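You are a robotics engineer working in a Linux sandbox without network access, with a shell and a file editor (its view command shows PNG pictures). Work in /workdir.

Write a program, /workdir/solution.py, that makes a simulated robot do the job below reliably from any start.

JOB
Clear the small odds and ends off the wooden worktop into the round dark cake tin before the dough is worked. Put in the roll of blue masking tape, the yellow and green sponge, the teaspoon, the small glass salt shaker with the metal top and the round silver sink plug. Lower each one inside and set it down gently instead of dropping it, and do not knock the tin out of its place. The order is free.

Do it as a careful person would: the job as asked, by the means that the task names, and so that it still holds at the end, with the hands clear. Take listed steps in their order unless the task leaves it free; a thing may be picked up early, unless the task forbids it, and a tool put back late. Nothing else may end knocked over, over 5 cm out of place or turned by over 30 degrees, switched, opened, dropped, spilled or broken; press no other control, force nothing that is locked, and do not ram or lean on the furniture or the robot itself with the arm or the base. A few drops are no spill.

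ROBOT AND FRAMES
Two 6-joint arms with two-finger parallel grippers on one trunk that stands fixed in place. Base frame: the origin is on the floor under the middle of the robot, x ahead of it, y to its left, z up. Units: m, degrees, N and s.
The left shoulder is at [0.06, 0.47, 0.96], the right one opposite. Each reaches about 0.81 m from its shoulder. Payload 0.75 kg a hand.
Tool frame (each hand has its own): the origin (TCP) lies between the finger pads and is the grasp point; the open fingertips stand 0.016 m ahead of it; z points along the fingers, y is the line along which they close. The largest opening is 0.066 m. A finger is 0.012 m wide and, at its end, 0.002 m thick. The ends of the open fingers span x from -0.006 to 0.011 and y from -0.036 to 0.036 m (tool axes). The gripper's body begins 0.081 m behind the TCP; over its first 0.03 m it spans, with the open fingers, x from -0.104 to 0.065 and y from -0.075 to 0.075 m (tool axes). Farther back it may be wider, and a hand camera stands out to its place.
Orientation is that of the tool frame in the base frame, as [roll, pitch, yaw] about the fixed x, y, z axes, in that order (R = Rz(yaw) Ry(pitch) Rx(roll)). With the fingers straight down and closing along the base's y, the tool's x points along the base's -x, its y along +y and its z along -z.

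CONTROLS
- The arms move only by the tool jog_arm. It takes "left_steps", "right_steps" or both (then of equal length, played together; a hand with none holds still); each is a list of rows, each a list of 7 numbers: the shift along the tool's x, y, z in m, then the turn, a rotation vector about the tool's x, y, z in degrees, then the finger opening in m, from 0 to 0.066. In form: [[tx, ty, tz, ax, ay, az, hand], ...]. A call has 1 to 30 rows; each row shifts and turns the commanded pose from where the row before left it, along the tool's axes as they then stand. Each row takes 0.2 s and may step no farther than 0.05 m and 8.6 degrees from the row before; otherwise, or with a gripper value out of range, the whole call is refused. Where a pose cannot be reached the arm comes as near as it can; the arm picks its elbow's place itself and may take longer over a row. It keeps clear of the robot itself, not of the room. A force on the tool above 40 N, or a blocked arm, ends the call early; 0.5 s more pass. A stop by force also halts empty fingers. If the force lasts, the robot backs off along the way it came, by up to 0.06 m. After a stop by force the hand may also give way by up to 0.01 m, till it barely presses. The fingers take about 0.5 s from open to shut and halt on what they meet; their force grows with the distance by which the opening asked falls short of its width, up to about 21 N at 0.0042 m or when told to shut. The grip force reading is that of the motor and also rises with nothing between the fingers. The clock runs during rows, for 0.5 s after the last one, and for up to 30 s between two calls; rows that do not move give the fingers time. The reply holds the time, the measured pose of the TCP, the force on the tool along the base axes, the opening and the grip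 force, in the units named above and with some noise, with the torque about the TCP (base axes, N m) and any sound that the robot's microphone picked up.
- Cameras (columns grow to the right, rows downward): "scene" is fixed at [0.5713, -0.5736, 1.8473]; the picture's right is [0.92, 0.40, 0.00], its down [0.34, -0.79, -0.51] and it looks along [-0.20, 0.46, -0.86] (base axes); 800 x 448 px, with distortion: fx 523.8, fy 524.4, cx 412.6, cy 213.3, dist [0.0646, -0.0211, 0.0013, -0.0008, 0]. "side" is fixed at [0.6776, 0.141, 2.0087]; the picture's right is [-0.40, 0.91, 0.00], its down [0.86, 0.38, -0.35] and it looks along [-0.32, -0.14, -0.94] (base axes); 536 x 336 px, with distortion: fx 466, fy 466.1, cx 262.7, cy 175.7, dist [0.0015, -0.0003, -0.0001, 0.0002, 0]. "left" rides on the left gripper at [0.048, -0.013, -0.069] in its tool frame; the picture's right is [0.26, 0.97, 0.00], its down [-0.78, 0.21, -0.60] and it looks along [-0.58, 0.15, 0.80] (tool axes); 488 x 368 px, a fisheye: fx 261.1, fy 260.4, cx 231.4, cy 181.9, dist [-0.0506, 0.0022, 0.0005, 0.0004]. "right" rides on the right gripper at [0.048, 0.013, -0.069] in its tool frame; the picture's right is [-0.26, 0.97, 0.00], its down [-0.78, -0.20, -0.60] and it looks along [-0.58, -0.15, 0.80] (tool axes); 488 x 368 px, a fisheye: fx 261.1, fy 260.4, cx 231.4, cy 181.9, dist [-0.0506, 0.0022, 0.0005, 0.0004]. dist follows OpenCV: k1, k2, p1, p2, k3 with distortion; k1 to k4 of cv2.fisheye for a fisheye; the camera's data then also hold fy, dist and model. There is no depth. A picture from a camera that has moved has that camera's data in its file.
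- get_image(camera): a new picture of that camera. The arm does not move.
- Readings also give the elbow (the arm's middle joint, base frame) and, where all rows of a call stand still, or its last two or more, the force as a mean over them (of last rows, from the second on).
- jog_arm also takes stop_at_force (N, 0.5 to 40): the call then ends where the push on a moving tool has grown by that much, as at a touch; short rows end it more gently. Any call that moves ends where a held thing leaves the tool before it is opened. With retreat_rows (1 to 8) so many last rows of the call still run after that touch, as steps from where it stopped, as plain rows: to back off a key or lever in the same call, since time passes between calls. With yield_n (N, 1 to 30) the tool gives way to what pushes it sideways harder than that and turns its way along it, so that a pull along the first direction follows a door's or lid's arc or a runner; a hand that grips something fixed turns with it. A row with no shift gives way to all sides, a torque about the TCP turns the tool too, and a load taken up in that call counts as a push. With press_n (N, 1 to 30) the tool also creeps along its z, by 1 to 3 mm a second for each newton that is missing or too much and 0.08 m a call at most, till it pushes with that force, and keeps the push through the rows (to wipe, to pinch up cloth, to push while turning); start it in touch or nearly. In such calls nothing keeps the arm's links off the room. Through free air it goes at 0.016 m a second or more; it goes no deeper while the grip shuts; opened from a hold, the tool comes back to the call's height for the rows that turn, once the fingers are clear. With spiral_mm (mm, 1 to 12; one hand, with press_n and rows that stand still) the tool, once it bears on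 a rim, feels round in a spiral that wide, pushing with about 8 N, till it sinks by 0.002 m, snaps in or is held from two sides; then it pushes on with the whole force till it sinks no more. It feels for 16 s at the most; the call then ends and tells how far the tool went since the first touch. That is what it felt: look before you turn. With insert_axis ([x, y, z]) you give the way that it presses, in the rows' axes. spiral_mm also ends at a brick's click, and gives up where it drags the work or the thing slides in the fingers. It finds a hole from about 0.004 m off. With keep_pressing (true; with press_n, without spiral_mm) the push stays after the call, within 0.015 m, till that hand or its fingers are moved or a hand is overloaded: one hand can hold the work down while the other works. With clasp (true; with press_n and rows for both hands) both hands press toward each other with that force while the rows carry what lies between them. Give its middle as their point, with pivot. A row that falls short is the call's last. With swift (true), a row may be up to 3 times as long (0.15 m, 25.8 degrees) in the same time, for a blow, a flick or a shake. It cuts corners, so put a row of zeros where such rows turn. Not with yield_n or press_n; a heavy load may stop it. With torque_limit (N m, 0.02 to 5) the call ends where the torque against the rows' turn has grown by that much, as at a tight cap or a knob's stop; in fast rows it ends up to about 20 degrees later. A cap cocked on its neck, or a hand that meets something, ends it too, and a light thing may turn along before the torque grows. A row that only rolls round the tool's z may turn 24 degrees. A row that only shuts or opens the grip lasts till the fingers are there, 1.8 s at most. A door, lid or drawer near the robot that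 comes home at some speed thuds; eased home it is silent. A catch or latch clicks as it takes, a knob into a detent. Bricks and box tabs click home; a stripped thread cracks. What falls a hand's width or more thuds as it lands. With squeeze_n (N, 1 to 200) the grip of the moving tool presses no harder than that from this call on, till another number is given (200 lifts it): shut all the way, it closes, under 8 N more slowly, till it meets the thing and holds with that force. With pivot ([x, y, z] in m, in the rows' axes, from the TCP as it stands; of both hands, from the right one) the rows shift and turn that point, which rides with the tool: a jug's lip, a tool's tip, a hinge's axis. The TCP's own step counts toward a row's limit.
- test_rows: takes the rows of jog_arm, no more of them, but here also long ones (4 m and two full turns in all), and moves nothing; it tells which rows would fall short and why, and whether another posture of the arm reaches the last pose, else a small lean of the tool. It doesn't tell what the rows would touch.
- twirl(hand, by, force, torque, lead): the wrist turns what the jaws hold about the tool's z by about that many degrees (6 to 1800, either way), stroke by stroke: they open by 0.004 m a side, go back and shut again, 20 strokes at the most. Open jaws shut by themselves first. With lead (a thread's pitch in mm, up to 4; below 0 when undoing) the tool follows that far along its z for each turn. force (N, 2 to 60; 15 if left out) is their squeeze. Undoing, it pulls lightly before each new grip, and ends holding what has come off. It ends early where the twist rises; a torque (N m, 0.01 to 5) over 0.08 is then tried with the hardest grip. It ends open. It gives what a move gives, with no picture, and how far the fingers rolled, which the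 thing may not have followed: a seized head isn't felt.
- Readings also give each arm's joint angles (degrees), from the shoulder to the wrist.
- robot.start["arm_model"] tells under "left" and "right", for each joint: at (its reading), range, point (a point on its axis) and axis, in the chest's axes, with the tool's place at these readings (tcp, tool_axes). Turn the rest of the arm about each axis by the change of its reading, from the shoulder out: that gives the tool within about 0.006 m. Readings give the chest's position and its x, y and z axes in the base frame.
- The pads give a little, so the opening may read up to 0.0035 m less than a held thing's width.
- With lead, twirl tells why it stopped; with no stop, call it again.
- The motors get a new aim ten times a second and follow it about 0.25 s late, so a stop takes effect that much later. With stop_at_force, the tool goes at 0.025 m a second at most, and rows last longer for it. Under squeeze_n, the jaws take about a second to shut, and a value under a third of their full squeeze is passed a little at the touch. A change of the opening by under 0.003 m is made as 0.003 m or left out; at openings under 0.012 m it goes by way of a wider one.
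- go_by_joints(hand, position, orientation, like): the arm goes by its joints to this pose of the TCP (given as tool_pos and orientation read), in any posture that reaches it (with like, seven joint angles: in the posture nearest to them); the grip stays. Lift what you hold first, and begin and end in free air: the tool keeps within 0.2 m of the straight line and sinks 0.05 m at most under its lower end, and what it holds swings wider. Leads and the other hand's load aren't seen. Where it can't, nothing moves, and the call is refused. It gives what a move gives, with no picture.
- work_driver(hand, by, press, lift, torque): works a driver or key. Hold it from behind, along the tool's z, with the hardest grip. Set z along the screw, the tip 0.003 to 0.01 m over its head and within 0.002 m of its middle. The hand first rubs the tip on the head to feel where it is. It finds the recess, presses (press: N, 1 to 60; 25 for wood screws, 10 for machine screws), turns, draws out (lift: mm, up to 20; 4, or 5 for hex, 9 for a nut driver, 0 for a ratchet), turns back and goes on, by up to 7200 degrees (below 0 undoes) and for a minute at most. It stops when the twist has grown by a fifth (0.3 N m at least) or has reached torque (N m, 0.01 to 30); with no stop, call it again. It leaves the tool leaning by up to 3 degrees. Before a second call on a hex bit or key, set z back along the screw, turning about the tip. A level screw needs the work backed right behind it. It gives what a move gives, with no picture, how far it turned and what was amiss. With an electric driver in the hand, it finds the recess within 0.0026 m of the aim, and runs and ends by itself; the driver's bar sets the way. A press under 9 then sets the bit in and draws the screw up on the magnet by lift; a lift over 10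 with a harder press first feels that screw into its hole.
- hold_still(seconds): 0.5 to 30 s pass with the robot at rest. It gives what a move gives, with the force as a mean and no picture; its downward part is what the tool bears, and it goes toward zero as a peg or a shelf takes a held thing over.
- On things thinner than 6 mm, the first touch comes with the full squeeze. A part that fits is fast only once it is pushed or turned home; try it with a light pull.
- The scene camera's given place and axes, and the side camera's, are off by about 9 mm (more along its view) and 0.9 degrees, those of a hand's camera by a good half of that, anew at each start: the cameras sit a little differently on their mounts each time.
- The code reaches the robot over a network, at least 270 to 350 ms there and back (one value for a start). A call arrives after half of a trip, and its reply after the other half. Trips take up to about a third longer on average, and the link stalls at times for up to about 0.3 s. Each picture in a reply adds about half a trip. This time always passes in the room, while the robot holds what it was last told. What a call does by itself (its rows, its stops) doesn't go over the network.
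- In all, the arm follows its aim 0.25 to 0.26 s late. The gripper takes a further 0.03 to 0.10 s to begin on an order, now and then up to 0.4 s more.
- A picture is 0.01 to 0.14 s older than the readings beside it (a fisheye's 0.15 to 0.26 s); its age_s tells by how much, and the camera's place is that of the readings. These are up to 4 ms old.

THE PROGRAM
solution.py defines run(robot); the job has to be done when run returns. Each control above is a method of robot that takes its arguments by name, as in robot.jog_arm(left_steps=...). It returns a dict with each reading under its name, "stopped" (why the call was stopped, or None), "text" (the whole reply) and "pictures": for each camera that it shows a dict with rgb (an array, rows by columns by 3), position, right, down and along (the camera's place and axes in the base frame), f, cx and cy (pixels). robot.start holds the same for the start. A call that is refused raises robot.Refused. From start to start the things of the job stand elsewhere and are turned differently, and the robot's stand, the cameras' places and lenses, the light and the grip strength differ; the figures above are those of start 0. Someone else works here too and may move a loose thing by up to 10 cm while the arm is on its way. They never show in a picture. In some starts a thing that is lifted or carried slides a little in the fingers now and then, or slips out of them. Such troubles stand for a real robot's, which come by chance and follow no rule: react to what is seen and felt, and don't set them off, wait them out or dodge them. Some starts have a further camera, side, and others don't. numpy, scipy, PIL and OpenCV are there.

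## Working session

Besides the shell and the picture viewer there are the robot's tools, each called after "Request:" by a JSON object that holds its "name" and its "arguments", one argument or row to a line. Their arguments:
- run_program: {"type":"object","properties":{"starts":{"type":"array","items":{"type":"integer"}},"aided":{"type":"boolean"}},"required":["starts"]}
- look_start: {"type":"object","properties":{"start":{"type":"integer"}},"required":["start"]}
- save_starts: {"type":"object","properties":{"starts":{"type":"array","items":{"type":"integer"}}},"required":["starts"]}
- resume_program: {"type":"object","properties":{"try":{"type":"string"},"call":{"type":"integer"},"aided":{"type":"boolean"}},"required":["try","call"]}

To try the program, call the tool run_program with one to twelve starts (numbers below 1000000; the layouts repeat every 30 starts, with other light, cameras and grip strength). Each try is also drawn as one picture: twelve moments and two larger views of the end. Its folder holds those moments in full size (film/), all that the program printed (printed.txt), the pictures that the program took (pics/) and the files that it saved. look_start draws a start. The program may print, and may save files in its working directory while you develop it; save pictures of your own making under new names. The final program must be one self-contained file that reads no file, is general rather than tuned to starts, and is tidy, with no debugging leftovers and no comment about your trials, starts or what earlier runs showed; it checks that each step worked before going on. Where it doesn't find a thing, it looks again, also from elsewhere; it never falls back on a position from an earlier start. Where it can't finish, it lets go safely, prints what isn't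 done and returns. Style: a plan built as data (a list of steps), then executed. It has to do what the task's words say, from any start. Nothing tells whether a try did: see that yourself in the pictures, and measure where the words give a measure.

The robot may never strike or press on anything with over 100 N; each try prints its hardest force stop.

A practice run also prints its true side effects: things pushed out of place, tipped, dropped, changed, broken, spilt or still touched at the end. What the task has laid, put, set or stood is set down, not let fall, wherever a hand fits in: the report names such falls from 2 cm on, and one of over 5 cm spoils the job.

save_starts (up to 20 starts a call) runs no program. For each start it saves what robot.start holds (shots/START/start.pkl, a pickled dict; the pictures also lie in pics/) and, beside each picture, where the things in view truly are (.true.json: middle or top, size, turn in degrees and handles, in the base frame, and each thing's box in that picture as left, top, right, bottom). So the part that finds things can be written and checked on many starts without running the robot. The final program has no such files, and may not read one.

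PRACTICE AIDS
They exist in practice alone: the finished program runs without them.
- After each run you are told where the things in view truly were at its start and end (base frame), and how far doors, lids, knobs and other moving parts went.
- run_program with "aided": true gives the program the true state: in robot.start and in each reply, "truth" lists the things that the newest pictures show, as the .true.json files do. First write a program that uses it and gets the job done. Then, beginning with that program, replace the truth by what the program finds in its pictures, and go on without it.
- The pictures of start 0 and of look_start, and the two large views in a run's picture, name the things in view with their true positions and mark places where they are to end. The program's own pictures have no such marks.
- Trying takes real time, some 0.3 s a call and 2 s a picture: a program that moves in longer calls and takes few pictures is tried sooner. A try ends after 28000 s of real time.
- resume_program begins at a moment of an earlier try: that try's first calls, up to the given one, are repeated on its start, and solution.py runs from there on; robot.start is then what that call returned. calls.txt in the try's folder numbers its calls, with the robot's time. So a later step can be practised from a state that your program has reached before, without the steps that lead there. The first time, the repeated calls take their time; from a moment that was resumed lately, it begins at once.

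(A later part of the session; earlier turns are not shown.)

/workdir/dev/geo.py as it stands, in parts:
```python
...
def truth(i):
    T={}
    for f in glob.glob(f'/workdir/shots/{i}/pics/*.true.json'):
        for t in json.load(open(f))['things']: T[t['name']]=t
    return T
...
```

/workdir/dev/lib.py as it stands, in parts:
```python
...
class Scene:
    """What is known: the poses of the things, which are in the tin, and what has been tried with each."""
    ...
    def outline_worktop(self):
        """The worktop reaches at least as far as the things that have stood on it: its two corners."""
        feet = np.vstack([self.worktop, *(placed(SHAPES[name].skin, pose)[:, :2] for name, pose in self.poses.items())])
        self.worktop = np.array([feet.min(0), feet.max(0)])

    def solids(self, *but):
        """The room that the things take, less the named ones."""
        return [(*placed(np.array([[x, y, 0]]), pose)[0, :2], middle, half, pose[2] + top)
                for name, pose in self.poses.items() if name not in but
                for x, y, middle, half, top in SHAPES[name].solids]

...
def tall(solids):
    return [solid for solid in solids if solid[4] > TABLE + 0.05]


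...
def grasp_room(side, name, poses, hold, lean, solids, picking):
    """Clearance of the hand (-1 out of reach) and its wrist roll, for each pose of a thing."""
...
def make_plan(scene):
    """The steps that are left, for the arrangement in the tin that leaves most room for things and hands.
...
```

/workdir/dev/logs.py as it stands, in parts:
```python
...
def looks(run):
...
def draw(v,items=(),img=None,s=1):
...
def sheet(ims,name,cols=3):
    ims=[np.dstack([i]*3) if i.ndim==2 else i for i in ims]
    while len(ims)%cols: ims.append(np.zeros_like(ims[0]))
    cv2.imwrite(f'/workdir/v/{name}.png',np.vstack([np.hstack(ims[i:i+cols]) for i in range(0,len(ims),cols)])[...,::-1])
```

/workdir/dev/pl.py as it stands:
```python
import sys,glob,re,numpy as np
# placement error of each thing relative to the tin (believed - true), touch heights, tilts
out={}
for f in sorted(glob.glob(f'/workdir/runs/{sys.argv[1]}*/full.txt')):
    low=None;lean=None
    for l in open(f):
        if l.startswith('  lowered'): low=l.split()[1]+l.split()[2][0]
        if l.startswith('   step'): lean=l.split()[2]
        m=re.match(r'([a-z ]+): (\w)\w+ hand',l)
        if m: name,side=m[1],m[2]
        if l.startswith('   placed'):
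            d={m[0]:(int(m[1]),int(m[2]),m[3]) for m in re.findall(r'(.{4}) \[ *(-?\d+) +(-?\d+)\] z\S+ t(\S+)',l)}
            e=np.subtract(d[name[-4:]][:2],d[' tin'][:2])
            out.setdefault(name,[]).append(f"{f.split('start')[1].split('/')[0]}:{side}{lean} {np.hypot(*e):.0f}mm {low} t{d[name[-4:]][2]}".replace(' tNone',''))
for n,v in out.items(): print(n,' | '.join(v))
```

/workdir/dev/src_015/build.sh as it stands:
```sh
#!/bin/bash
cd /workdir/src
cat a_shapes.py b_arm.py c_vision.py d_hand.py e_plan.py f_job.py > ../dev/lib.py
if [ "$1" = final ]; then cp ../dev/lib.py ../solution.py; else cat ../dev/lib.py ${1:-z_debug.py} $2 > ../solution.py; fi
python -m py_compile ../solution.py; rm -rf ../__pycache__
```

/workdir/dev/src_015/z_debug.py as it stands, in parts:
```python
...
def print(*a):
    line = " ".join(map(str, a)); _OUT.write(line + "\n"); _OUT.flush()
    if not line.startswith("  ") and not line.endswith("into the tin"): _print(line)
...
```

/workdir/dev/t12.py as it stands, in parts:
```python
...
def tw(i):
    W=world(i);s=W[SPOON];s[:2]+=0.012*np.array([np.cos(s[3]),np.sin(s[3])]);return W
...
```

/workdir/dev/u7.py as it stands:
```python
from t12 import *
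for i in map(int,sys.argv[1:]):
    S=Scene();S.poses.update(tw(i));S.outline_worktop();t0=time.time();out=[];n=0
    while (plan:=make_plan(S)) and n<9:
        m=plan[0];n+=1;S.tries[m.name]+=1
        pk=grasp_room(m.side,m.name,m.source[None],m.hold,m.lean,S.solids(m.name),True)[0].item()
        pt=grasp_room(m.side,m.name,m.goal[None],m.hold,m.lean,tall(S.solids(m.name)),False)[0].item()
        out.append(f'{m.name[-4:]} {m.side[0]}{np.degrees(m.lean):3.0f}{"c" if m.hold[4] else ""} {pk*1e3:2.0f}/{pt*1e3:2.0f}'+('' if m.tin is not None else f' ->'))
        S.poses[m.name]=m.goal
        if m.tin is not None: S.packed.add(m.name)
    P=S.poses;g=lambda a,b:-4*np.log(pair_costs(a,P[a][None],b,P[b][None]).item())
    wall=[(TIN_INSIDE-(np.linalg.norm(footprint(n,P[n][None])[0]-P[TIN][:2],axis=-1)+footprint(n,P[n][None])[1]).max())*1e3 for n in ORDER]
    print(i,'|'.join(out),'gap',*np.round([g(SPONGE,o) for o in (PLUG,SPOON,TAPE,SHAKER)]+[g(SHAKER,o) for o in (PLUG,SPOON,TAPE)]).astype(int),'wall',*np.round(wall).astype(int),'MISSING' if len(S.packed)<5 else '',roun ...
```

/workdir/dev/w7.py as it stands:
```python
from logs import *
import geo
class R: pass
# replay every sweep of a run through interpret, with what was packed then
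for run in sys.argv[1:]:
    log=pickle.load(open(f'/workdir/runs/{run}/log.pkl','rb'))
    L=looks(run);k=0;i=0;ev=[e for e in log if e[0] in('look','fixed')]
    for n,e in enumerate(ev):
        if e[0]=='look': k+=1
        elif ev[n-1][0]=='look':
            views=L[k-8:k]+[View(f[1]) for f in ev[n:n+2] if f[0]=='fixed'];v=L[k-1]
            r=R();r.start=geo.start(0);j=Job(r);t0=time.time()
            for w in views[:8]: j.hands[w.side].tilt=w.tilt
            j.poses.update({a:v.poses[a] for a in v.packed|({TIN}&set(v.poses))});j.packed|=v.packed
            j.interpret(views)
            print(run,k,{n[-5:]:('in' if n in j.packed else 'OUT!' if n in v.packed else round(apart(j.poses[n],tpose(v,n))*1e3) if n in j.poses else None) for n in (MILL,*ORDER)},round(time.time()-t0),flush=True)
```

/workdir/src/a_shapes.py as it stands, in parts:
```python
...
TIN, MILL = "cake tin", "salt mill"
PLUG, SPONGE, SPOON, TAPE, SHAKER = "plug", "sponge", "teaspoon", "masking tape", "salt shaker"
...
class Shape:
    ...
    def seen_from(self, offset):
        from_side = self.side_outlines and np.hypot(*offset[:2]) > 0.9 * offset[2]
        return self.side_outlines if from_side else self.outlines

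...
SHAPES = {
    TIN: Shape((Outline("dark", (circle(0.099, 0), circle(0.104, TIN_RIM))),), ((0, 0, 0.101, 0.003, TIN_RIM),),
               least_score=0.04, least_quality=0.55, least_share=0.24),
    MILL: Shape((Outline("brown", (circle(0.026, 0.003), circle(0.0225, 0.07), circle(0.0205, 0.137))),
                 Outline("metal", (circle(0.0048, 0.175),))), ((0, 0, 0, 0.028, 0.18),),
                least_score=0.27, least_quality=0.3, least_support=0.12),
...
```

```bash
cd /workdir/src; sed -i 's/> 0.9 \* offset\[2\]/> 0.68 * offset[2]/' a_shapes.py && ./build.sh && cd ../dev && sed -i 's/S.tries\[m.name\]+=1/S.tried[m.name].append(m)/' u7.py && cat > u8.py <<'EOF'
from t12 import *
i=int(sys.argv[1]);bad=sys.argv[2]
S=Scene();S.poses.update(tw(i));S.outline_worktop();n=0
while (plan:=make_plan(S)) and n<14:
    m=plan[0];n+=1;S.tried[m.name].append(m)
    pk=grasp_room(m.side,m.name,m.source[None],m.hold,m.lean,S.solids(m.name),True)[0].item()
    pt=grasp_room(m.side,m.name,m.goal[None],m.hold,m.lean,tall(S.solids(m.name)),False)[0].item()
    print(f'{m.name[-4:]} {m.side[0]}{np.degrees(m.lean):3.0f} yaw {np.degrees(m.source[3]):.0f} {pk*1e3:2.0f}/{pt*1e3:2.0f}'+('' if m.tin is not None else f' ->'),m.goal.round(3),flush=True)
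    if bad in m.name and len(S.tried[m.name])<7: continue
    S.poses[m.name]=m.goal
    if m.tin is not None: S.packed.add(m.name)
EOF
(python u8.py 23 shaker > /tmp/a.txt & python w7.py 015_start17 015_start23 015_start36 015_start38 014_start22 015_start44 > /tmp/b.txt; wait; cat /tmp/a.txt; cut -c1-150 /tmp/b.txt)
```

```text
plug r 25 yaw 379 48/19 [ 0.483 -0.06   0.904  0.262]
onge r-10 yaw 86 82/11 [ 0.423 -0.01   0.904  3.927]
poon l-30 yaw 55 41/22 [ 0.433 -0.01   0.935  2.618]
aker l 50 yaw 284 53/11 [ 0.423 -0.1    0.904  4.974]
aker l 50 yaw 239 46/11 [ 0.423 -0.1    0.904  4.974]
aker l 50 yaw 329 37/11 [ 0.423 -0.1    0.904  4.974]
aker l 50 yaw 374 43/11 [ 0.423 -0.1    0.904  4.974]
aker l 50 yaw 284 53/11 [ 0.423 -0.1    0.904  4.974]
aker l 50 yaw 239 46/11 [ 0.423 -0.1    0.904  4.974]
aker l 50 yaw 329 37/11 [ 0.423 -0.1    0.904  4.974]
tape l-30 yaw 174 49/18 [ 0.433 -0.01   0.941  2.356]
015_start17 8 {' mill': 10, 'plug': 9, 'ponge': 13, 'spoon': 15, 'haker': 16, ' tape': 13} 13
015_start17 50 {' mill': 5, 'plug': 'in', 'ponge': 'in', 'spoon': 'in', 'haker': 'in', ' tape': 'in'} 13
015_start23 8 {' mill': 9, 'plug': 9, 'ponge': 11, 'spoon': 4, 'haker': 10, ' tape': 2} 12
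015_start23 37 {' mill': 4, 'plug': 'in', 'ponge': 'in', 'spoon': 'in', 'haker': 7, ' tape': 6} 12
015_start23 46 {' mill': 11, 'plug': 'in', 'ponge': 'in', 'spoon': 'in', 'haker': 7, ' tape': 8} 12
015_start23 55 {' mill': 7, 'plug': 'in', 'ponge': 'in', 'spoon': 'in', 'haker': 11, ' tape': 5} 12
015_start23 64 {' mill': 4, 'plug': 'in', 'ponge': 'in', 'spoon': 'in', 'haker': 7, ' tape': 6} 11
015_start23 73 {' mill': 12, 'plug': 'in', 'ponge': 'in', 'spoon': 'in', 'haker': 7, ' tape': 8} 12
015_start23 82 {' mill': 7, 'plug': 'in', 'ponge': 'in', 'spoon': 'in', 'haker': 11, ' tape': 5} 12
015_start23 91 {' mill': 4, 'plug': 'in', 'ponge': 'in', 'spoon': 'in', 'haker': 6, ' tape': 6} 11
015_start23 100 {' mill': 12, 'plug': 'in', 'ponge': 'in', 'spoon': 'in', 'haker': 6, ' tape': 7} 12
015_start23 109 {' mill': 8, 'plug': 'in', 'ponge': 'in', 'spoon': 'in', 'haker': 11, ' tape': 5} 11
015_start23 118 {' mill': 4, 'plug': 'in', 'ponge': 'in', 'spoon': 'in', 'haker': 6, ' tape': 6} 12
015_start23 131 {' mill': 11, 'plug': 'in', 'ponge': 'in', 'spoon': 'in', 'haker': 7, ' tape': 'in'} 12
015_start36 8 {' mill': 7, 'plug': 2, 'ponge': 2, 'spoon': 31, 'haker': 5, ' tape': 18} 12
015_start36 48 {' mill': 3, 'plug': 'in', 'ponge': 'in', 'spoon': 'in', 'haker': 'in', ' tape': 'in'} 12
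015_start38 8 {' mill': 8, 'plug': 13, 'ponge': 14, 'spoon': 8, 'haker': 6, ' tape': 4} 12
015_start38 46 {' mill': 6, 'plug': 'in', 'ponge': 'in', 'spoon': 'in', 'haker': 'in', ' tape': 'in'} 12
014_start22 8 {' mill': 7, 'plug': 8, 'ponge': 11, 'spoon': 18, 'haker': 5, ' tape': 14} 12
014_start22 45 {' mill': 5, 'plug': 'in', 'ponge': 'in', 'spoon': 'in', 'haker': 'in', ' tape': 'in'} 12
015_start44 8 {' mill': 14, 'plug': 13, 'ponge': 11, 'spoon': 8, 'haker': 10, ' tape': 9} 11
015_start44 31 {' mill': 10, 'plug': 'in', 'ponge': 'in', 'spoon': 4, 'haker': 5, ' tape': 7} 12
015_start44 56 {' mill': 28, 'plug': 'in', 'ponge': 'in', 'spoon': 'in', 'haker': 'in', ' tape': 5} 12
015_start44 69 {' mill': 17, 'plug': 'in', 'ponge': 'in', 'spoon': 'in', 'haker': 'in', ' tape': 'in'} 11
```

Request:
{"name": "run_program", "arguments": {
  "starts": [23,32,34,37,39,43,15,16,18,19,58,56],
  "aided": true
}}

```text
start 23: the program ran to its end; ended at 505 s after 211 calls; force stops 0; side effects: none; picture: runs/016_start23/film.png
truly, at the start (base frame, m): masking tape middle [0.406, 0.372, 0.912], turned -36.0 degrees; cake tin middle [0.433, -0.04, 0.937], turned -90.0 degrees; sponge middle [0.441, -0.402, 0.916]; teaspoon middle [0.455, 0.162, 0.907], turned 55.0 degrees; salt shaker middle [0.348, 0.121, 0.944], turned 149.0 degrees; plug middle [0.359, -0.199, 0.913], turned 79.0 degrees
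truly, at the end (base frame, m): masking tape middle [0.428, -0.006, 0.952], turned -56.0 degrees; cake tin middle [0.433, -0.04, 0.937], turned -90.0 degrees; sponge middle [0.424, -0.007, 0.92]; teaspoon middle [0.436, -0.01, 0.937], turned 161.0 degrees; salt shaker middle [0.422, -0.106, 0.948], turned 105.0 degrees; plug middle [0.483, -0.06, 0.917], turned 83.0 degrees; salt mill middle [0.45, -0.53, 0.99], turned -90.0 degrees; kitchen scale tare button middle [0.309, 0.755, 0.919], slid to -0.0 (shut 0.0, open 0.002); kitchen scale middle [0.395, 0.81, 0.909], turned -90.0 degrees
truly, parts that move: kitchen scale tare button slides from 0 (shut) to 2 (open) mm: -0 at the start, -0 to -0 on the way, -0 at the end; top tool unit drawer slides from 0 (shut) to 475 (open) mm: 0 at the start, 0 to 0 on the way, 0 at the end
   !! 213s stopped in row 4 (left hand): the held thing left the tool; the commanded pose is now the  []
Setback: the load has left the left hand
All five things are in the tin.
cpu 95 robot 505.2

start 32: the program ran to its end; ended at 517 s after 215 calls; force stops 0; side effects: none; picture: runs/016_start32/film.png
truly, at the start (base frame, m): masking tape middle [0.307, 0.322, 0.912], turned 73.0 degrees; cake tin middle [0.317, -0.084, 0.937], turned -8.0 degrees; sponge middle [0.389, -0.297, 0.916]; teaspoon middle [0.402, 0.215, 0.907], turned 173.0 degrees; salt shaker middle [0.383, 0.118, 0.944], turned 7.0 degrees; plug middle [0.272, -0.339, 0.913], turned -60.0 degrees; kitchen scale tare button middle [0.259, 0.755, 0.919], slid to -0.0 (shut 0.0, open 0.002); kitchen scale middle [0.345, 0.81, 0.909], turned -90.0 degrees; top tool unit drawer middle [0.462, 0.609, 0.77], slid to 0.0 (shut 0.0, open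 0.475)
truly, at the end (base frame, m): masking tape middle [0.334, -0.085, 0.945], turned 16.0 degrees; cake tin middle [0.317, -0.084, 0.937], turned -8.0 degrees; sponge middle [0.35, -0.116, 0.92]; teaspoon middle [0.349, -0.091, 0.938], turned -105.0 degrees; salt shaker middle [0.298, -0.02, 0.948], turned -8.0 degrees; plug middle [0.265, -0.092, 0.917], turned -28.0 degrees; salt mill middle [0.4, -0.53, 0.99], turned -90.0 degrees; kitchen scale tare button middle [0.259, 0.755, 0.919], slid to -0.0 (shut 0.0, open 0.002); kitchen scale middle [0.345, 0.81, 0.909], turned -90.0 degrees; top tool unit drawer middle [0.462, 0.609, 0.77], slid to 0.0 (shut 0.0, open 0.475)
truly, parts that move: kitchen scale tare button slides from 0 (shut) to 2 (open) mm: -0 at the start, -0 to -0 on the way, -0 at the end; top tool unit drawer slides from 0 (shut) to 475 (open) mm: 0 at the start, 0 to 0 on the way, 0 at the end; right pantry cupboard door turns from 0 (shut) to 108 (open) degrees: 0 at the start, 0 to 0 on the way, 0 at the end
Setback: the tin is not where it was
All five things are in the tin.
cpu 116 robot 516.9

start 34: the program ran to its end; ended at 515 s after 194 calls; force stops 0; side effects: none; picture: runs/016_start34/film.png
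truly, at the start (base frame, m): masking tape middle [0.427, 0.397, 0.912], turned -32.0 degrees; cake tin middle [0.436, -0.014, 0.937], turned 104.0 degrees; sponge middle [0.515, -0.328, 0.916]; teaspoon middle [0.557, 0.303, 0.907], turned 71.0 degrees; salt shaker middle [0.464, 0.274, 0.944], turned -29.0 degrees; plug middle [0.368, -0.201, 0.913], turned -93.0 degrees; salt mill middle [0.5, -0.53, 0.99], turned -90.0 degrees
truly, at the end (base frame, m): masking tape middle [0.466, -0.015, 0.951], turned -66.0 degrees; cake tin middle [0.437, -0.025, 0.937], turned 103.0 degrees; sponge middle [0.467, -0.005, 0.92]; teaspoon middle [0.459, -0.02, 0.937], turned 99.0 degrees; salt shaker middle [0.378, -0.017, 0.948], turned -59.0 degrees; plug middle [0.426, -0.081, 0.917], turned -85.0 degrees; salt mill middle [0.5, -0.53, 0.99], turned -90.0 degrees; kitchen scale tare button middle [0.359, 0.755, 0.919], slid to -0.0 (shut 0.0, open 0.002); kitchen scale middle [0.445, 0.81, 0.909], turned -90.0 degrees
truly, parts that move: kitchen scale tare button slides from 0 (shut) to 2 (open) mm: -0 at the start, -0 to -0 on the way, -0 at the end; top tool unit drawer slides from 0 (shut) to 475 (open) mm: 0 at the start, 0 to 0 on the way, 0 at the end
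All five things are in the tin.
cpu 130 robot 514.8

start 37: the program ran to its end; ended at 486 s after 202 calls; force stops 0; side effects: none; picture: runs/016_start37/film.png
truly, at the start (base frame, m): masking tape middle [0.319, 0.438, 0.912], turned 104.0 degrees; cake tin middle [0.383, 0.01, 0.937], turned -90.0 degrees; sponge middle [0.407, -0.242, 0.916]; teaspoon middle [0.39, 0.224, 0.907], turned -64.0 degrees; salt shaker middle [0.243, 0.157, 0.944], turned 133.0 degrees; plug middle [0.287, -0.206, 0.913], turned 118.0 degrees; salt mill middle [0.4, -0.48, 0.99], turned -90.0 degrees
truly, at the end (base frame, m): masking tape middle [0.394, 0.028, 0.949], turned 110.0 degrees; cake tin middle [0.383, 0.01, 0.937], turned -90.0 degrees; sponge middle [0.415, 0.033, 0.92]; teaspoon middle [0.402, 0.033, 0.937], turned -31.0 degrees; salt shaker middle [0.365, -0.053, 0.948], turned 119.0 degrees; plug middle [0.333, 0.02, 0.917], turned 132.0 degrees; salt mill middle [0.4, -0.48, 0.99], turned -90.0 degrees; kitchen scale tare button middle [0.259, 0.805, 0.919], slid to -0.0 (shut 0.0, open 0.002); kitchen scale middle [0.345, 0.86, 0.909], turned -90.0 degrees
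truly, parts that move: kitchen scale tare button slides from 0 (shut) to 2 (open) mm: -0 at the start, -0 to -0 on the way, -0 at the end; right pantry cupboard door turns from 0 (shut) to 108 (open) degrees: 0 at the start, 0 to 0 on the way, 0 at the end; left pantry cupboard door turns from 0 (shut) to 108 (open) degrees: 0 at the start, 0 to 0 on the way, 0 at the end
   !! 326s stopped in row 5 (left hand): the held thing left the tool; the commanded pose is now the  []
Setback: the load has left the left hand
All five things are in the tin.
cpu 105 robot 485.5

start 39: the program ran to its end; ended at 422 s after 173 calls; force stops 0; side effects: none; picture: runs/016_start39/film.png
truly, at the start (base frame, m): masking tape middle [0.378, 0.396, 0.912], turned -28.0 degrees; cake tin middle [0.398, 0.006, 0.937], turned -163.0 degrees; sponge middle [0.476, -0.205, 0.916]; teaspoon middle [0.48, 0.209, 0.908], turned -21.0 degrees; salt shaker middle [0.345, 0.202, 0.944], turned -88.0 degrees; plug middle [0.376, -0.276, 0.913], turned 159.0 degrees; salt mill middle [0.45, -0.43, 0.99], turned -90.0 degrees
truly, at the end (base frame, m): masking tape middle [0.387, 0.043, 0.953], turned -68.0 degrees; cake tin middle [0.399, 0.006, 0.937], turned -163.0 degrees; sponge middle [0.387, 0.04, 0.92]; teaspoon middle [0.382, 0.035, 0.94], turned 18.0 degrees; salt shaker middle [0.389, -0.056, 0.948], turned -103.0 degrees; plug middle [0.451, -0.014, 0.917], turned 162.0 degrees; salt mill middle [0.45, -0.43, 0.99], turned -90.0 degrees; kitchen scale tare button middle [0.309, 0.855, 0.919], slid to -0.0 (shut 0.0, open 0.002)
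truly, parts that move: kitchen scale tare button slides from 0 (shut) to 2 (open) mm: -0 at the start, -0 to -0 on the way, -0 at the end; right pantry cupboard door turns from 0 (shut) to 108 (open) degrees: 0 at the start, 0 to 0 on the way, 0 at the end
All five things are in the tin.
cpu 96 robot 421.4

start 43: the program ran to its end; ended at 487 s after 196 calls; force stops 0; side effects: none; picture: runs/016_start43/film.png
truly, at the start (base frame, m): masking tape middle [0.426, 0.355, 0.912], turned 93.0 degrees; cake tin middle [0.384, -0.053, 0.937], turned 94.0 degrees; sponge middle [0.49, -0.24, 0.916]; teaspoon middle [0.383, 0.133, 0.907], turned 9.0 degrees; salt shaker middle [0.379, 0.208, 0.944], turned 83.0 degrees; plug middle [0.396, -0.255, 0.913], turned -51.0 degrees
truly, at the end (base frame, m): masking tape middle [0.386, -0.079, 0.952], turned 44.0 degrees; cake tin middle [0.384, -0.053, 0.937], turned 94.0 degrees; sponge middle [0.373, -0.089, 0.92]; teaspoon middle [0.365, -0.079, 0.94], turned -44.0 degrees; salt shaker middle [0.367, 0.003, 0.948], turned 68.0 degrees; plug middle [0.433, -0.031, 0.917], turned -36.0 degrees; salt mill middle [0.45, -0.48, 0.99], turned -90.0 degrees; kitchen scale tare button middle [0.309, 0.805, 0.919], slid to -0.0 (shut 0.0, open 0.002)
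truly, parts that move: kitchen scale tare button slides from 0 (shut) to 2 (open) mm: -0 at the start, -0 to -0 on the way, -0 at the end
teaspoon: left hand, to a handier place
All five things are in the tin.
cpu 94 robot 487.2

start 15: the program ran to its end; ended at 512 s after 218 calls; force stops 0; side effects: none; picture: runs/016_start15/film.png
truly, at the start (base frame, m): masking tape middle [0.459, 0.277, 0.912], turned 86.0 degrees; cake tin middle [0.375, -0.042, 0.937], turned -112.0 degrees; sponge middle [0.458, -0.309, 0.916]; teaspoon middle [0.44, 0.162, 0.907], turned 158.0 degrees; salt shaker middle [0.294, 0.245, 0.944], turned 146.0 degrees; plug middle [0.343, -0.286, 0.913], turned -16.0 degrees
truly, at the end (base frame, m): masking tape middle [0.364, -0.031, 0.951], turned 37.0 degrees; cake tin middle [0.375, -0.042, 0.937], turned -112.0 degrees; sponge middle [0.34, -0.013, 0.92]; teaspoon middle [0.346, -0.04, 0.938], turned 61.0 degrees; salt shaker middle [0.396, -0.109, 0.948], turned 139.0 degrees; plug middle [0.425, -0.03, 0.917], turned -1.0 degrees; salt mill middle [0.45, -0.53, 0.99], turned -90.0 degrees; kitchen scale tare button middle [0.309, 0.755, 0.919], slid to -0.0 (shut 0.0, open 0.002); kitchen scale middle [0.395, 0.81, 0.909], turned -90.0 degrees
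truly, parts that move: kitchen scale tare button slides from 0 (shut) to 2 (open) mm: -0 at the start, -0 to -0 on the way, -0 at the end; top tool unit drawer slides from 0 (shut) to 475 (open) mm: 0 at the start, 0 to 0 on the way, 0 at the end
   !! 300s stopped in row 5 (left hand): the held thing left the tool; the commanded pose is now the  []
Setback: the load has left the left hand
All five things are in the tin.
cpu 111 robot 511.4

start 16: the program ran to its end; ended at 424 s after 174 calls; force stops 0; side effects: none; picture: runs/016_start16/film.png
truly, at the start (base frame, m): masking tape middle [0.394, 0.374, 0.912], turned 102.0 degrees; cake tin middle [0.346, -0.029, 0.937], turned -6.0 degrees; sponge middle [0.434, -0.307, 0.916]; teaspoon middle [0.424, 0.22, 0.907], turned -96.0 degrees; salt shaker middle [0.251, 0.136, 0.944], turned -8.0 degrees; plug middle [0.267, -0.365, 0.913], turned -111.0 degrees
truly, at the end (base frame, m): masking tape middle [0.346, -0.043, 0.951], turned 51.0 degrees; cake tin middle [0.345, -0.029, 0.937], turned -6.0 degrees; sponge middle [0.335, -0.066, 0.92]; teaspoon middle [0.326, -0.041, 0.938], turned -45.0 degrees; salt shaker middle [0.324, 0.03, 0.948], turned 7.0 degrees; plug middle [0.384, 0.007, 0.917], turned -81.0 degrees; salt mill middle [0.4, -0.53, 0.99], turned -90.0 degrees; kitchen scale tare button middle [0.259, 0.755, 0.919], slid to -0.0 (shut 0.0, open 0.002); kitchen scale middle [0.345, 0.81, 0.909], turned -90.0 degrees
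truly, parts that move: kitchen scale tare button slides from 0 (shut) to 2 (open) mm: -0 at the start, -0 to -0 on the way, -0 at the end; top tool unit drawer slides from 0 (shut) to 475 (open) mm: 0 at the start, 0 to 0 on the way, 0 at the end; right pantry cupboard door turns from 0 (shut) to 108 (open) degrees: 0 at the start, 0 to 0 on the way, 0 at the end; left pantry cupboard door turns from 0 (shut) to 108 (open) degrees: 0 at the start, 0 to 0 on the way, 0 at the end
All five things are in the tin.
cpu 89 robot 423.8

start 18: the program ran to its end; ended at 571 s after 217 calls; force stops 0; side effects: none; picture: runs/016_start18/film.png
truly, at the start (base frame, m): masking tape middle [0.447, 0.325, 0.912], turned 11.0 degrees; cake tin middle [0.39, -0.139, 0.937], turned 69.0 degrees; sponge middle [0.465, -0.352, 0.916]; teaspoon middle [0.417, 0.054, 0.907], turned 5.0 degrees; salt shaker middle [0.339, 0.254, 0.944], turned 163.0 degrees; plug middle [0.365, -0.463, 0.913], turned -147.0 degrees; kitchen scale tare button middle [0.309, 0.705, 0.919], slid to -0.0 (shut 0.0, open 0.002); kitchen scale middle [0.395, 0.76, 0.909], turned -90.0 degrees
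truly, at the end (base frame, m): masking tape middle [0.361, -0.133, 0.951], turned -56.0 degrees; cake tin middle [0.39, -0.139, 0.937], turned 69.0 degrees; sponge middle [0.356, -0.149, 0.92]; teaspoon middle [0.359, -0.132, 0.937], turned -95.0 degrees; salt shaker middle [0.442, -0.178, 0.948], turned 57.0 degrees; plug middle [0.422, -0.095, 0.917], turned -102.0 degrees; salt mill middle [0.45, -0.58, 0.99], turned -90.0 degrees; kitchen scale tare button middle [0.309, 0.705, 0.919], slid to -0.0 (shut 0.0, open 0.002); kitchen scale middle [0.395, 0.76, 0.909], turned -90.0 degrees
truly, parts that move: kitchen scale tare button slides from 0 (shut) to 2 (open) mm: -0 at the start, -0 to -0 on the way, -0 at the end; top tool unit drawer slides from 0 (shut) to 475 (open) mm: 0 at the start, 0 to 0 on the way, 0 at the end
teaspoon: left hand, to a handier place
salt shaker: left hand, to a handier place
All five things are in the tin.
cpu 101 robot 570.3

start 19: the program ran to its end; ended at 445 s after 180 calls; force stops 0; side effects: none; picture: runs/016_start19/film.png
truly, at the start (base frame, m): masking tape middle [0.447, 0.445, 0.912], turned 122.0 degrees; cake tin middle [0.38, -0.059, 0.937], turned -64.0 degrees; sponge middle [0.469, -0.32, 0.916]; teaspoon middle [0.376, 0.222, 0.907], turned -3.0 degrees; salt shaker middle [0.292, 0.126, 0.944], turned -121.0 degrees; plug middle [0.338, -0.297, 0.913], turned 147.0 degrees
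truly, at the end (base frame, m): masking tape middle [0.358, -0.074, 0.955], turned 84.0 degrees; cake tin middle [0.38, -0.059, 0.937], turned -64.0 degrees; sponge middle [0.35, -0.08, 0.92]; teaspoon middle [0.346, -0.057, 0.938], turned -68.0 degrees; salt shaker middle [0.403, 0.001, 0.948], turned -120.0 degrees; plug middle [0.432, -0.069, 0.917], turned -131.0 degrees; salt mill middle [0.45, -0.53, 0.99], turned -90.0 degrees; kitchen scale tare button middle [0.309, 0.755, 0.919], slid to -0.0 (shut 0.0, open 0.002); kitchen scale middle [0.395, 0.81, 0.909], turned -90.0 degrees
truly, parts that move: kitchen scale tare button slides from 0 (shut) to 2 (open) mm: -0 at the start, -0 to -0 on the way, -0 at the end; top tool unit drawer slides from 0 (shut) to 475 (open) mm: 0 at the start, 0 to 0 on the way, 0 at the end
All five things are in the tin.
cpu 102 robot 445.2

start 58: the program ran to its end; ended at 432 s after 171 calls; force stops 0; side effects: none; picture: runs/016_start58/film.png
truly, at the start (base frame, m): masking tape middle [0.384, 0.438, 0.912], turned 16.0 degrees; cake tin middle [0.378, 0.05, 0.937], turned -160.0 degrees; sponge middle [0.471, -0.16, 0.916]; teaspoon middle [0.427, 0.298, 0.907], turned 41.0 degrees; salt shaker middle [0.315, 0.267, 0.944], turned -148.0 degrees; plug middle [0.433, -0.267, 0.913], turned 146.0 degrees; salt mill middle [0.45, -0.48, 0.99], turned -90.0 degrees
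truly, at the end (base frame, m): masking tape middle [0.381, 0.07, 0.95], turned -49.0 degrees; cake tin middle [0.378, 0.05, 0.937], turned -160.0 degrees; sponge middle [0.369, 0.087, 0.92]; teaspoon middle [0.38, 0.076, 0.937], turned -180.0 degrees; salt shaker middle [0.359, -0.01, 0.948], turned -177.0 degrees; plug middle [0.427, 0.029, 0.917], turned 161.0 degrees; salt mill middle [0.45, -0.48, 0.99], turned -90.0 degrees; kitchen scale tare button middle [0.309, 0.805, 0.919], slid to -0.0 (shut 0.0, open 0.002); kitchen scale middle [0.395, 0.86, 0.909], turned -90.0 degrees
truly, parts that move: kitchen scale tare button slides from 0 (shut) to 2 (open) mm: -0 at the start, -0 to -0 on the way, -0 at the end; right pantry cupboard door turns from 0 (shut) to 108 (open) degrees: 0 at the start, 0 to 0 on the way, 0 at the end; left pantry cupboard door turns from 0 (shut) to 108 (open) degrees: 0 at the start, 0 to 0 on the way, 0 at the end; top tool unit drawer slides from 0 (shut) to 475 (open) mm: 0 at the start, 0 to 0 on the way, 0 at the end
All five things are in the tin.
cpu 86 robot 431.9

start 56: the program ran to its end; ended at 507 s after 197 calls; force stops 0; side effects: none; picture: runs/016_start56/film.png
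truly, at the start (base frame, m): masking tape middle [0.389, 0.314, 0.912], turned 146.0 degrees; cake tin middle [0.38, -0.142, 0.937], turned -97.0 degrees; sponge middle [0.452, -0.482, 0.916]; teaspoon middle [0.459, 0.067, 0.907], turned -87.0 degrees; salt shaker middle [0.385, 0.166, 0.944], turned 88.0 degrees; plug middle [0.478, -0.361, 0.913], turned -142.0 degrees; kitchen scale tare button middle [0.309, 0.705, 0.919], slid to -0.0 (shut 0.0, open 0.002); kitchen scale middle [0.395, 0.76, 0.909], turned -90.0 degrees
truly, at the end (base frame, m): masking tape middle [0.342, -0.141, 0.95], turned 94.0 degrees; cake tin middle [0.38, -0.142, 0.937], turned -97.0 degrees; sponge middle [0.341, -0.161, 0.92]; teaspoon middle [0.345, -0.14, 0.936], turned -75.0 degrees; salt shaker middle [0.441, -0.156, 0.948], turned 11.0 degrees; plug middle [0.389, -0.09, 0.917], turned -111.0 degrees; salt mill middle [0.45, -0.58, 0.99], turned -90.0 degrees; kitchen scale tare button middle [0.309, 0.705, 0.919], slid to -0.0 (shut 0.0, open 0.002); kitchen scale middle [0.395, 0.76, 0.909], turned -90.0 degrees
truly, parts that move: kitchen scale tare button slides from 0 (shut) to 2 (open) mm: -0 at the start, -0 to -0 on the way, -0 at the end; left pantry cupboard door turns from 0 (shut) to 108 (open) degrees: 0 at the start, 0 to 0 on the way, 0 at the end; right pantry cupboard door turns from 0 (shut) to 108 (open) degrees: 0 at the start, 0 to 0 on the way, 0 at the end; top tool unit drawer slides from 0 (shut) to 475 (open) mm: 0 at the start, 0 to 0 on the way, 0 at the end; second tool unit drawer slides from 0 (shut) to 475 (open) mm: 0 at the start, 0 to 0 on the way, 0 at the end
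teaspoon: left hand, to a handier place
All five things are in the tin.
cpu 101 robot 507.0
```

```bash
cd /workdir; grep -v '^      \[' runs/016_start34/full.txt | cut -c1-200; echo; grep -v '^      \[' runs/016_start32/full.txt | cut -c1-200 | grep -B12 -A16 Setback
```

```text
   survey ke tin [-4 -7] z0.0 | - | g tape [ 0 -4] z0.0 | sponge [-11  -8] z0.0 | plug [-13  -1] z0.0 | shaker [-3 -6] z0.0 | aspoon [-1 -7] z0.0 
   survey ke tin [-4 -7] z0.0 | t mill [-9  8] z0.0 | g tape [ 0 -3] z0.0 | sponge [-10  -8] z0.0 | plug [-13  -1] z0.0 | shaker [ 0 -4] z0.0 | aspoon [ 0 -5] z0.0 
   sight True shaker [ 2 -1] z-2.9 [ 0.1 -0.1 -0. ] q0.56
   refine True shaker [2 0] z-3.1 [0.6 0.1 0.1] q0.57
   sight True plug [-8 -6] z-4.6 [ 0.  -0.3  0. ] q1.00
   refine True plug [ 0 -2] z-2.2 [ 1.4 -3.6  0.2] q1.00
   survey ke tin [ 1 -4] z0.0 | t mill [-9  8] z0.0 | g tape [ 0 -1] z0.0 | sponge [4 3] z0.0 | plug [3 6] z0.0 | shaker [-1 -2] z0.0 | aspoon [-1 -2] z0.0 
   step lean 30 hold [0.0, 0.0, 0.021, 0.0, 0.0] room 59 from [0.371, -0.195, 0.9, 0.262] to [0.487, -0.038, 0.904, 0.262]
plug: right hand, into the tin
   sight True plug [  3 -10] z-6.1 [ 1.1 -4.2  0.2] q1.00
   nb ke tin [ 18 -16] z-0.8
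   refine False plug [ 5 75] z-6.1 [ 1.1 -4.2  0.2] q0.00
   step lean -10 hold [0.0, 0.0, 0.021, 0.0, 0.0] room 40 from [0.371, -0.211, 0.894, 4.189] to [0.444, -0.08, 0.903, 4.451]
plug: right hand, into the tin
   sight True plug [-4 -1] z-4.0 [ 0.3 -4.1  0.2] q1.00
   nb 
   step lean -10 hold [0.0, 0.0, 0.021, 0.0, 0.0] room 67 from [0.362, -0.287, 0.896, 4.189] to [0.444, -0.08, 0.903, 4.451]
plug: right hand, into the tin
   sight True plug [0 2] z-1.3 [ 0.2 -4.   0.2] q1.00
   nb 
   refine True plug [ 0 -3] z-0.8 [-2.4 -4.1  0.2] q1.00
   nb 
   held off [-2.  8.  2.] tilt 2 w 19.5
   sight False ke tin [ 18 -16] z-0.8 [-2.4 -4.1  0.2] q0.21
   held off [-2.  8.  3.] tilt 2 w 19.5
   sight True ke tin [  4 -14] z-1.7 [-2.4 -4.6  0.2] q0.27
   held off [-2.  8.  3.] tilt 2 w 19.5
   sight True ke tin [  5 -11] z-3.5 [-2.3 -4.5  0.2] q0.23
  lowered +1.6 True xy [-0.  3.]
   placed ke tin [4 0] z-3.5 t0 | plug [ 3 -1] z0.5 t0
   step lean -20 hold [0.033, 0.019, 0.02, 0.785, 0.0] room 43 from [0.519, -0.325, 0.9, 2.399] to [0.471, -0.005, 0.901, 2.88]
sponge: right hand, into the tin
   sight True sponge [ 0 -5] z-2.4 [-2.4 -4.6  0.1] q1.01
   nb t mill [-9  8] z0.0
   refine True sponge [-1 -9] z-2.2 [-4.9 -3.9  0.2] q0.98
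   nb t mill [-9  8] z0.0
   held off [ 0. 11.  3.] tilt None w 25.0
   sight False ke tin [4 0] z-3.5 [-4.9 -3.9  0.2] q0.20
   held off [ 1. 12.  4.] tilt None w 25.0
   sight True ke tin [  1 -14] z-6.1 [-4.1 -3.8  0.2] q0.28
   held off [ 1. 13.  5.] tilt None w 25.0
   sight True ke tin [  0 -18] z-4.6 [-4.3 -3.7  0.2] q0.31
  lowered +1.3 True xy [-1.  1.]
   measure sponge [  2 -17] z1.3 q0.98 true [0.467, -0.006, 0.92]
   placed ke tin [  0 -18] z-4.6 t0 | plug [  1 -12] z-0.6 t0 | sponge [  2 -17] z1.3 tNone
   step lean -35 hold [-0.012, 0.0, 0.01, 0.0, 0.0] room 23 from [0.561, 0.312, 0.9, 1.227] to [0.457, -0.023, 0.93, 1.833]
teaspoon: left hand, into the tin
   sight True aspoon [1 1] z1.2 [0.5 0.1 0.1] q0.84
   nb shaker [-1  0] z-0.2
   refine True aspoon [0 0] z2.4 [0.1 0.5 0.1] q0.81
   nb shaker [-1  0] z0.6
   held off [ 2.  2. -2.] tilt 1 w 5.1
   sight True ke tin [-1 -4] z-0.3 [-0.1  0.1  0.1] q0.44
   held off [ 1.  2. -2.] tilt 1 w 5.1
   sight True ke tin [-1 -3] z0.2 [0.1 0.1 0.1] q0.31
  lowered -1.6 True xy [-0. -1.]
   placed ke tin [-1 -3] z0.2 t0 | plug [0 3] z4.2 t0 | sponge [ 1 -2] z6.1 tNone | aspoon [0 1] z35.2 t7
   step lean -30 hold [0.0, 0.0, 0.069, 0.0, 0.0] room 53 from [0.463, 0.274, 0.901, 3.403] to [0.376, -0.018, 0.904, 2.88]
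salt shaker: left hand, into the tin
   sight True shaker [ 0 -2] z-1.7 [0.1 0.2 0.1] q0.87
   nb shaker [ 0 -2] z-1.7
   refine True shaker [-1 -3] z-0.3 [-0.8  0.6  0.1] q0.84
   nb shaker [-1 -3] z-0.3
   held off [3. 2. 1.] tilt 1 w 35.5
   sight True ke tin [-3 -4] z0.2 [-0.6  0.6  0.1] q0.41
   held off [3. 2. 1.] tilt 0 w 35.5
   sight True ke tin [-3 -4] z0.4 [-0.4  0.7  0.1] q0.38
  lowered -2.1 True xy [ 2. -1.]
   placed ke tin [-3 -4] z0.4 t0 | plug [-2  2] z4.4 t0 | sponge [-2 -3] z6.3 tNone | aspoon [-3  0] z35.4 t7 | shaker [-4 -2] z4.4 t0
   step lean -30 hold [0.0, -0.047, 0.016, 0.0, 0.0] room 49 from [0.427, 0.396, 0.9, 3.665] to [0.464, -0.019, 0.941, 3.142]
masking tape: left hand, into the tin
   sight True g tape [ 0 -2] z0.4 [-0.4  0.4  0.1] q1.00
   nb 
   refine True g tape [ 0 -2] z0.4 [-0.6  0.2  0.1] q0.97
   nb 
   held off [-1.  3. -0.] tilt 2 w 18.5
   sight False ke tin [-3 -4] z0.4 [-0.6  0.2  0.1] q0.16
   held off [-1.  3. -1.] tilt 2 w 18.5
   sight True ke tin [-1 -3] z1.0 [-0.1  0.1  0.1] q0.47
   held off [-1.  2. -0.] tilt 3 w 18.3
   sight False ke tin [-1 -3] z1.0 [-0.1  0.1  0.1] q0.17
  lowered +1.5 True xy [-0.  0.]
   placed ke tin [-1 -3] z1.0 t0 | plug [0 3] z5.0 t0 | sponge [ 0 -3] z6.9 tNone | aspoon [0 0] z36.0 t7 | shaker [-2 -1] z5.0 t0 | g tape [ 0 -3] z42.0 t10
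   survey ke tin [ -1 -15] z0.0 | t mill [31 -2] z0.0 | g tape [  0 -15] z41.0 | sponge [  0 -15] z5.9 | plug [ 0 -9] z4.0 | shaker [ -2 -13] z4.0 | aspoon [  0 -12] z35.0 
All five things are in the tin.
cpu 130 robot 514.8

   held off [ -1. -12.   1.] tilt 1 w 35.3
   sight False ke tin [7 6] z0.3 [ 2.9 -2.9 -0.2] q0.00
   held off [ -1. -11.   1.] tilt 1 w 35.3
   sight False ke tin [7 6] z0.3 [ 2.9 -2.9 -0.2] q0.00
   held off [ -0. -11.   2.] tilt 1 w 35.2
   sight False ke tin [7 6] z0.3 [ 2.9 -2.9 -0.2] q0.00
   held off [ -2. -11.   1.] tilt 1 w 35.2
   sight False ke tin [7 6] z0.3 [ 2.9 -2.9 -0.2] q0.00
   sight False ke tin [7 6] z0.3 [ 2.9 -2.9 -0.2] q0.00
   sight False ke tin [7 6] z0.3 [ 2.9 -2.9 -0.2] q0.00
   sight False ke tin [7 6] z0.3 [ 2.9 -2.9 -0.2] q0.00
   sight False ke tin [7 6] z0.3 [ 2.9 -2.9 -0.2] q0.00
Setback: the tin is not where it was
  lowered -1.4 True xy [ 1. -1.]
   survey ke tin [-6 -9] z0.0 | t mill [-3  2] z0.0 | g tape [1 5] z0.0 | sponge [-8 -5] z10.5 | plug [ -4 -11] z4.0 | shaker [4 1] z0.0 | aspoon [ -8 -11] z35.0 
   step lean 20 hold [0.0, 0.0, 0.069, 0.0, 0.0] room 72 from [0.386, 0.116, 0.9, 5.236] to [0.291, -0.033, 0.904, 4.974]
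salt shaker: left hand, into the tin
   sight True shaker [3 3] z-2.3 [ 2.3 -3.3 -0.2] q0.68
   nb ke tin [5 2] z0.2 | shaker [3 3] z-2.3
   refine True shaker [3 5] z2.1 [ 2.4 -4.2 -0.1] q0.52
   nb ke tin [7 3] z0.0 | shaker [3 5] z2.1
   held off [-3. -6. -4.] tilt 1 w 35.0
   sight True ke tin [ 5 10] z0.9 [ 2.3 -4.3 -0.1] q0.24
   held off [-3. -6. -3.] tilt 1 w 35.0
   sight False ke tin [ 5 10] z0.9 [ 2.3 -4.3 -0.1] q0.00
  lowered +2.9 True xy [ 1. -2.]
   placed ke tin [ 5 10] z0.9 t0 | plug [7 8] z4.9 t0 | sponge [ 2 14] z11.5 tNone | aspoon [3 8] z35.9 t11 | shaker [3 8] z4.9 t0
   step lean -30 hold [0.0, -0.047, 0.016, 0.0, 0.0] room 49 from [0.308, 0.327, 0.9, 3.142] to [0.342, -0.094, 0.942, 2.356]
masking tape: left hand, into the tin
```

```bash
cd /workdir/dev; python pl.py 016 | cut -c1-220
```

```text
plug 15:r-20 2mm -1.7T t0 | 16:r20 6mm -4.5T t0 | 18:r-15 4mm -3.1T t0 | 19:r-15 2mm +0.3T t0 | 23:r25 0mm -1.8T t0 | 32:r-15 3mm +0.4T t0 | 34:r-10 1mm +1.6T t0 | 37:r-20 1mm -2.5T t0 | 39:r30 2mm +8.0T t0 | 43:r-20 2mm
sponge 15:r0 1mm -1.6T | 16:r-5 1mm -2.6T | 18:r-5 1mm -2.6F | 19:r5 2mm -3.2T | 23:r-15 0mm -4.5F | 32:r-5 6mm +0.5T | 34:r-20 2mm +1.3T | 37:r15 1mm -3.4T | 39:r-15 3mm -4.2F | 43:r5 1mm -5.8F | 56:r0 2mm -2.7F | 58:r-
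teaspoon 15:l25 2mm -2.5T t11 | 16:l-25 9mm -5.0F t6 | 18:r-30 7mm -3.9F t13 | 19:l-25 12mm -3.3F t6 | 23:l-30 4mm -4.7F t8 | 32:l-35 3mm -0.4T t11 | 34:l-35 4mm -1.6T t7 | 37:l15 1mm +1.7T t12 | 39:l25 4mm +0.2T t5 | 43
salt shaker 15:l50 7mm +5.6T t0 | 16:l-5 4mm +1.4T t0 | 18:r-20 2mm -4.0T t0 | 19:r35 3mm +8.6T t0 | 23:l50 5mm +5.4T t0 | 32:l20 3mm +2.9T t0 | 34:l-30 2mm -2.1T t0 | 37:l-35 4mm -2.6T t0 | 39:l-35 2mm -2.1T t0 | 43:l-2
masking tape 15:l-30 13mm -1.6T t21 | 16:l-20 16mm -3.3F t19 | 18:l-40 6mm -4.8F t12 | 19:l-35 5mm +2.2T t10 | 23:l-30 6mm -3.8F t8 | 32:l-30 19mm -5.1F t26 | 34:l-30 1mm +1.5T t10 | 37:l-10 9mm -4.1F t14 | 39:l-25 14mm 
```

```bash
cd /workdir; grep -n 'lowered' runs/016_start34/full.txt | head -1; n=$(grep -n 'lowered' runs/016_start34/full.txt | head -1 | cut -d: -f1); sed -n "$((n-18)),$((n+8))p" runs/016_start34/full.txt | cut -c1-170; cd dev; cat > s9.py <<'EOF'
from logs import *
L=looks('016_start34')
ims=[]
for i,v in enumerate(L):
    t=v.truth.get(TIN)
    if v.side=='right' and (v.load is not None or v.packed) and len(ims)<4:
        print(i,v.pivot.round(3),np.degrees(np.arctan2(-v.rot[1,0],-v.rot[0,0])).round(),t['centre'],v.truth[PLUG]['centre'])
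        ims.append(draw(v,[(SHAPES[TIN].outlines,np.r_[v.poses[TIN],v.tilt],(255,0,0))],s=1.5))
sheet(ims,'s9',2)
EOF
python s9.py
```

```text
69:  lowered +1.6 True xy [-0.  3.]
      [190s r 4r  [0.3645, -0.2933, 0.9286] w24.1 g0.1 F[-0.9, 0.1, 3.1]  ]
      [191s r 2r {'squeeze_n': 200} [0.3643, -0.2932, 0.9283] w19.5 g33.2 F[5.8, 2.4, 10.3]  ]
      [193s r 5r  [0.3621, -0.294, 0.9565] w19.5 g33.2 F[-1.3, -0.1, -10.8]  ]
      [197s r 17r  [0.4454, -0.0858, 1.0355] w19.5 g32.8 F[-24.6, -21.6, -12.8]  ]
   held off [-2.  8.  2.] tilt 2 w 19.5
   sight False ke tin [ 18 -16] z-0.8 [-2.4 -4.1  0.2] q0.21
      [200s r 6r  [0.4077, -0.0526, 1.037] w19.5 g32.7 F[0.8, -2.2, -5.6]  ]
   held off [-2.  8.  3.] tilt 2 w 19.5
   sight True ke tin [  4 -14] z-1.7 [-2.4 -4.6  0.2] q0.27
      [203s r 5r  [0.4305, -0.0808, 1.0152] w19.5 g33.0 F[23.7, 23.3, 7.7]  ]
   held off [-2.  8.  3.] tilt 2 w 19.5
   sight True ke tin [  5 -11] z-3.5 [-2.3 -4.5  0.2] q0.23
      [206s r 8r  [0.4294, -0.0784, 0.9898] w19.5 g32.9 F[14.4, 12.1, 6.0]  ]
      [208s r 8r  [0.4297, -0.0806, 0.9556] w19.5 g33.1 F[3.6, 3.2, 7.0]  ]
      [210s r 5r  [0.4295, -0.0801, 0.9385] w19.5 g33.5 F[3.2, 4.9, 6.7]  ]
      [212s r 2r  [0.4294, -0.0786, 0.9363] w19.5 g32.8 F[10.0, 8.6, 6.5]  ]
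      [213s r 2r  [0.4292, -0.0772, 0.9333] w19.5 g32.9 F[11.7, 13.9, 12.5]  ]
      [214s r 3r  [0.4291, -0.0769, 0.9324] w19.5 g32.9 F[6.1, 10.6, 11.7]  ]
  lowered +1.6 True xy [-0.  3.]
      [216s r 5r  [0.4287, -0.0803, 0.9289] w31.5 g0.1 F[-6.0, -1.1, 3.1]  ]
      [220s r 14r  [0.4286, -0.0857, 1.0183] w31.7 g0.0 F[-21.4, -20.0, -11.6]  ]
      [221s r 2r  [0.4287, -0.0855, 1.019] w65.7 g0.1 F[-21.4, -19.3, -11.2]  ]
   placed ke tin [4 0] z-3.5 t0 | plug [ 3 -1] z0.5 t0
   step lean -20 hold [0.033, 0.019, 0.02, 0.785, 0.0] room 43 from [0.519, -0.325, 0.9, 2.399] to [0.471, -0.005, 0.901, 2.88]
sponge: right hand, into the tin
      [238s r 30r  [0.4759, -0.199, 1.0243] w65.7 g0.0 F[22.2, 14.1, 6.6]  ]
      [244s r 30r  [0.4784, -0.3168, 1.0175] w65.7 g0.0 F[15.6, 7.9, 3.4]  ]
23 [ 0.445 -0.086  1.036] -106.0 [0.436, -0.014, 0.937] [0.445, -0.073, 1.021]
24 [ 0.408 -0.053  1.037] -106.0 [0.436, -0.014, 0.937] [0.407, -0.04, 1.023]
25 [ 0.43  -0.081  1.015] -106.0 [0.436, -0.014, 0.937] [0.43, -0.068, 1.001]
26 [ 0.429 -0.086  1.019] -107.0 [0.437, -0.025, 0.937] [0.428, -0.074, 0.917]
```

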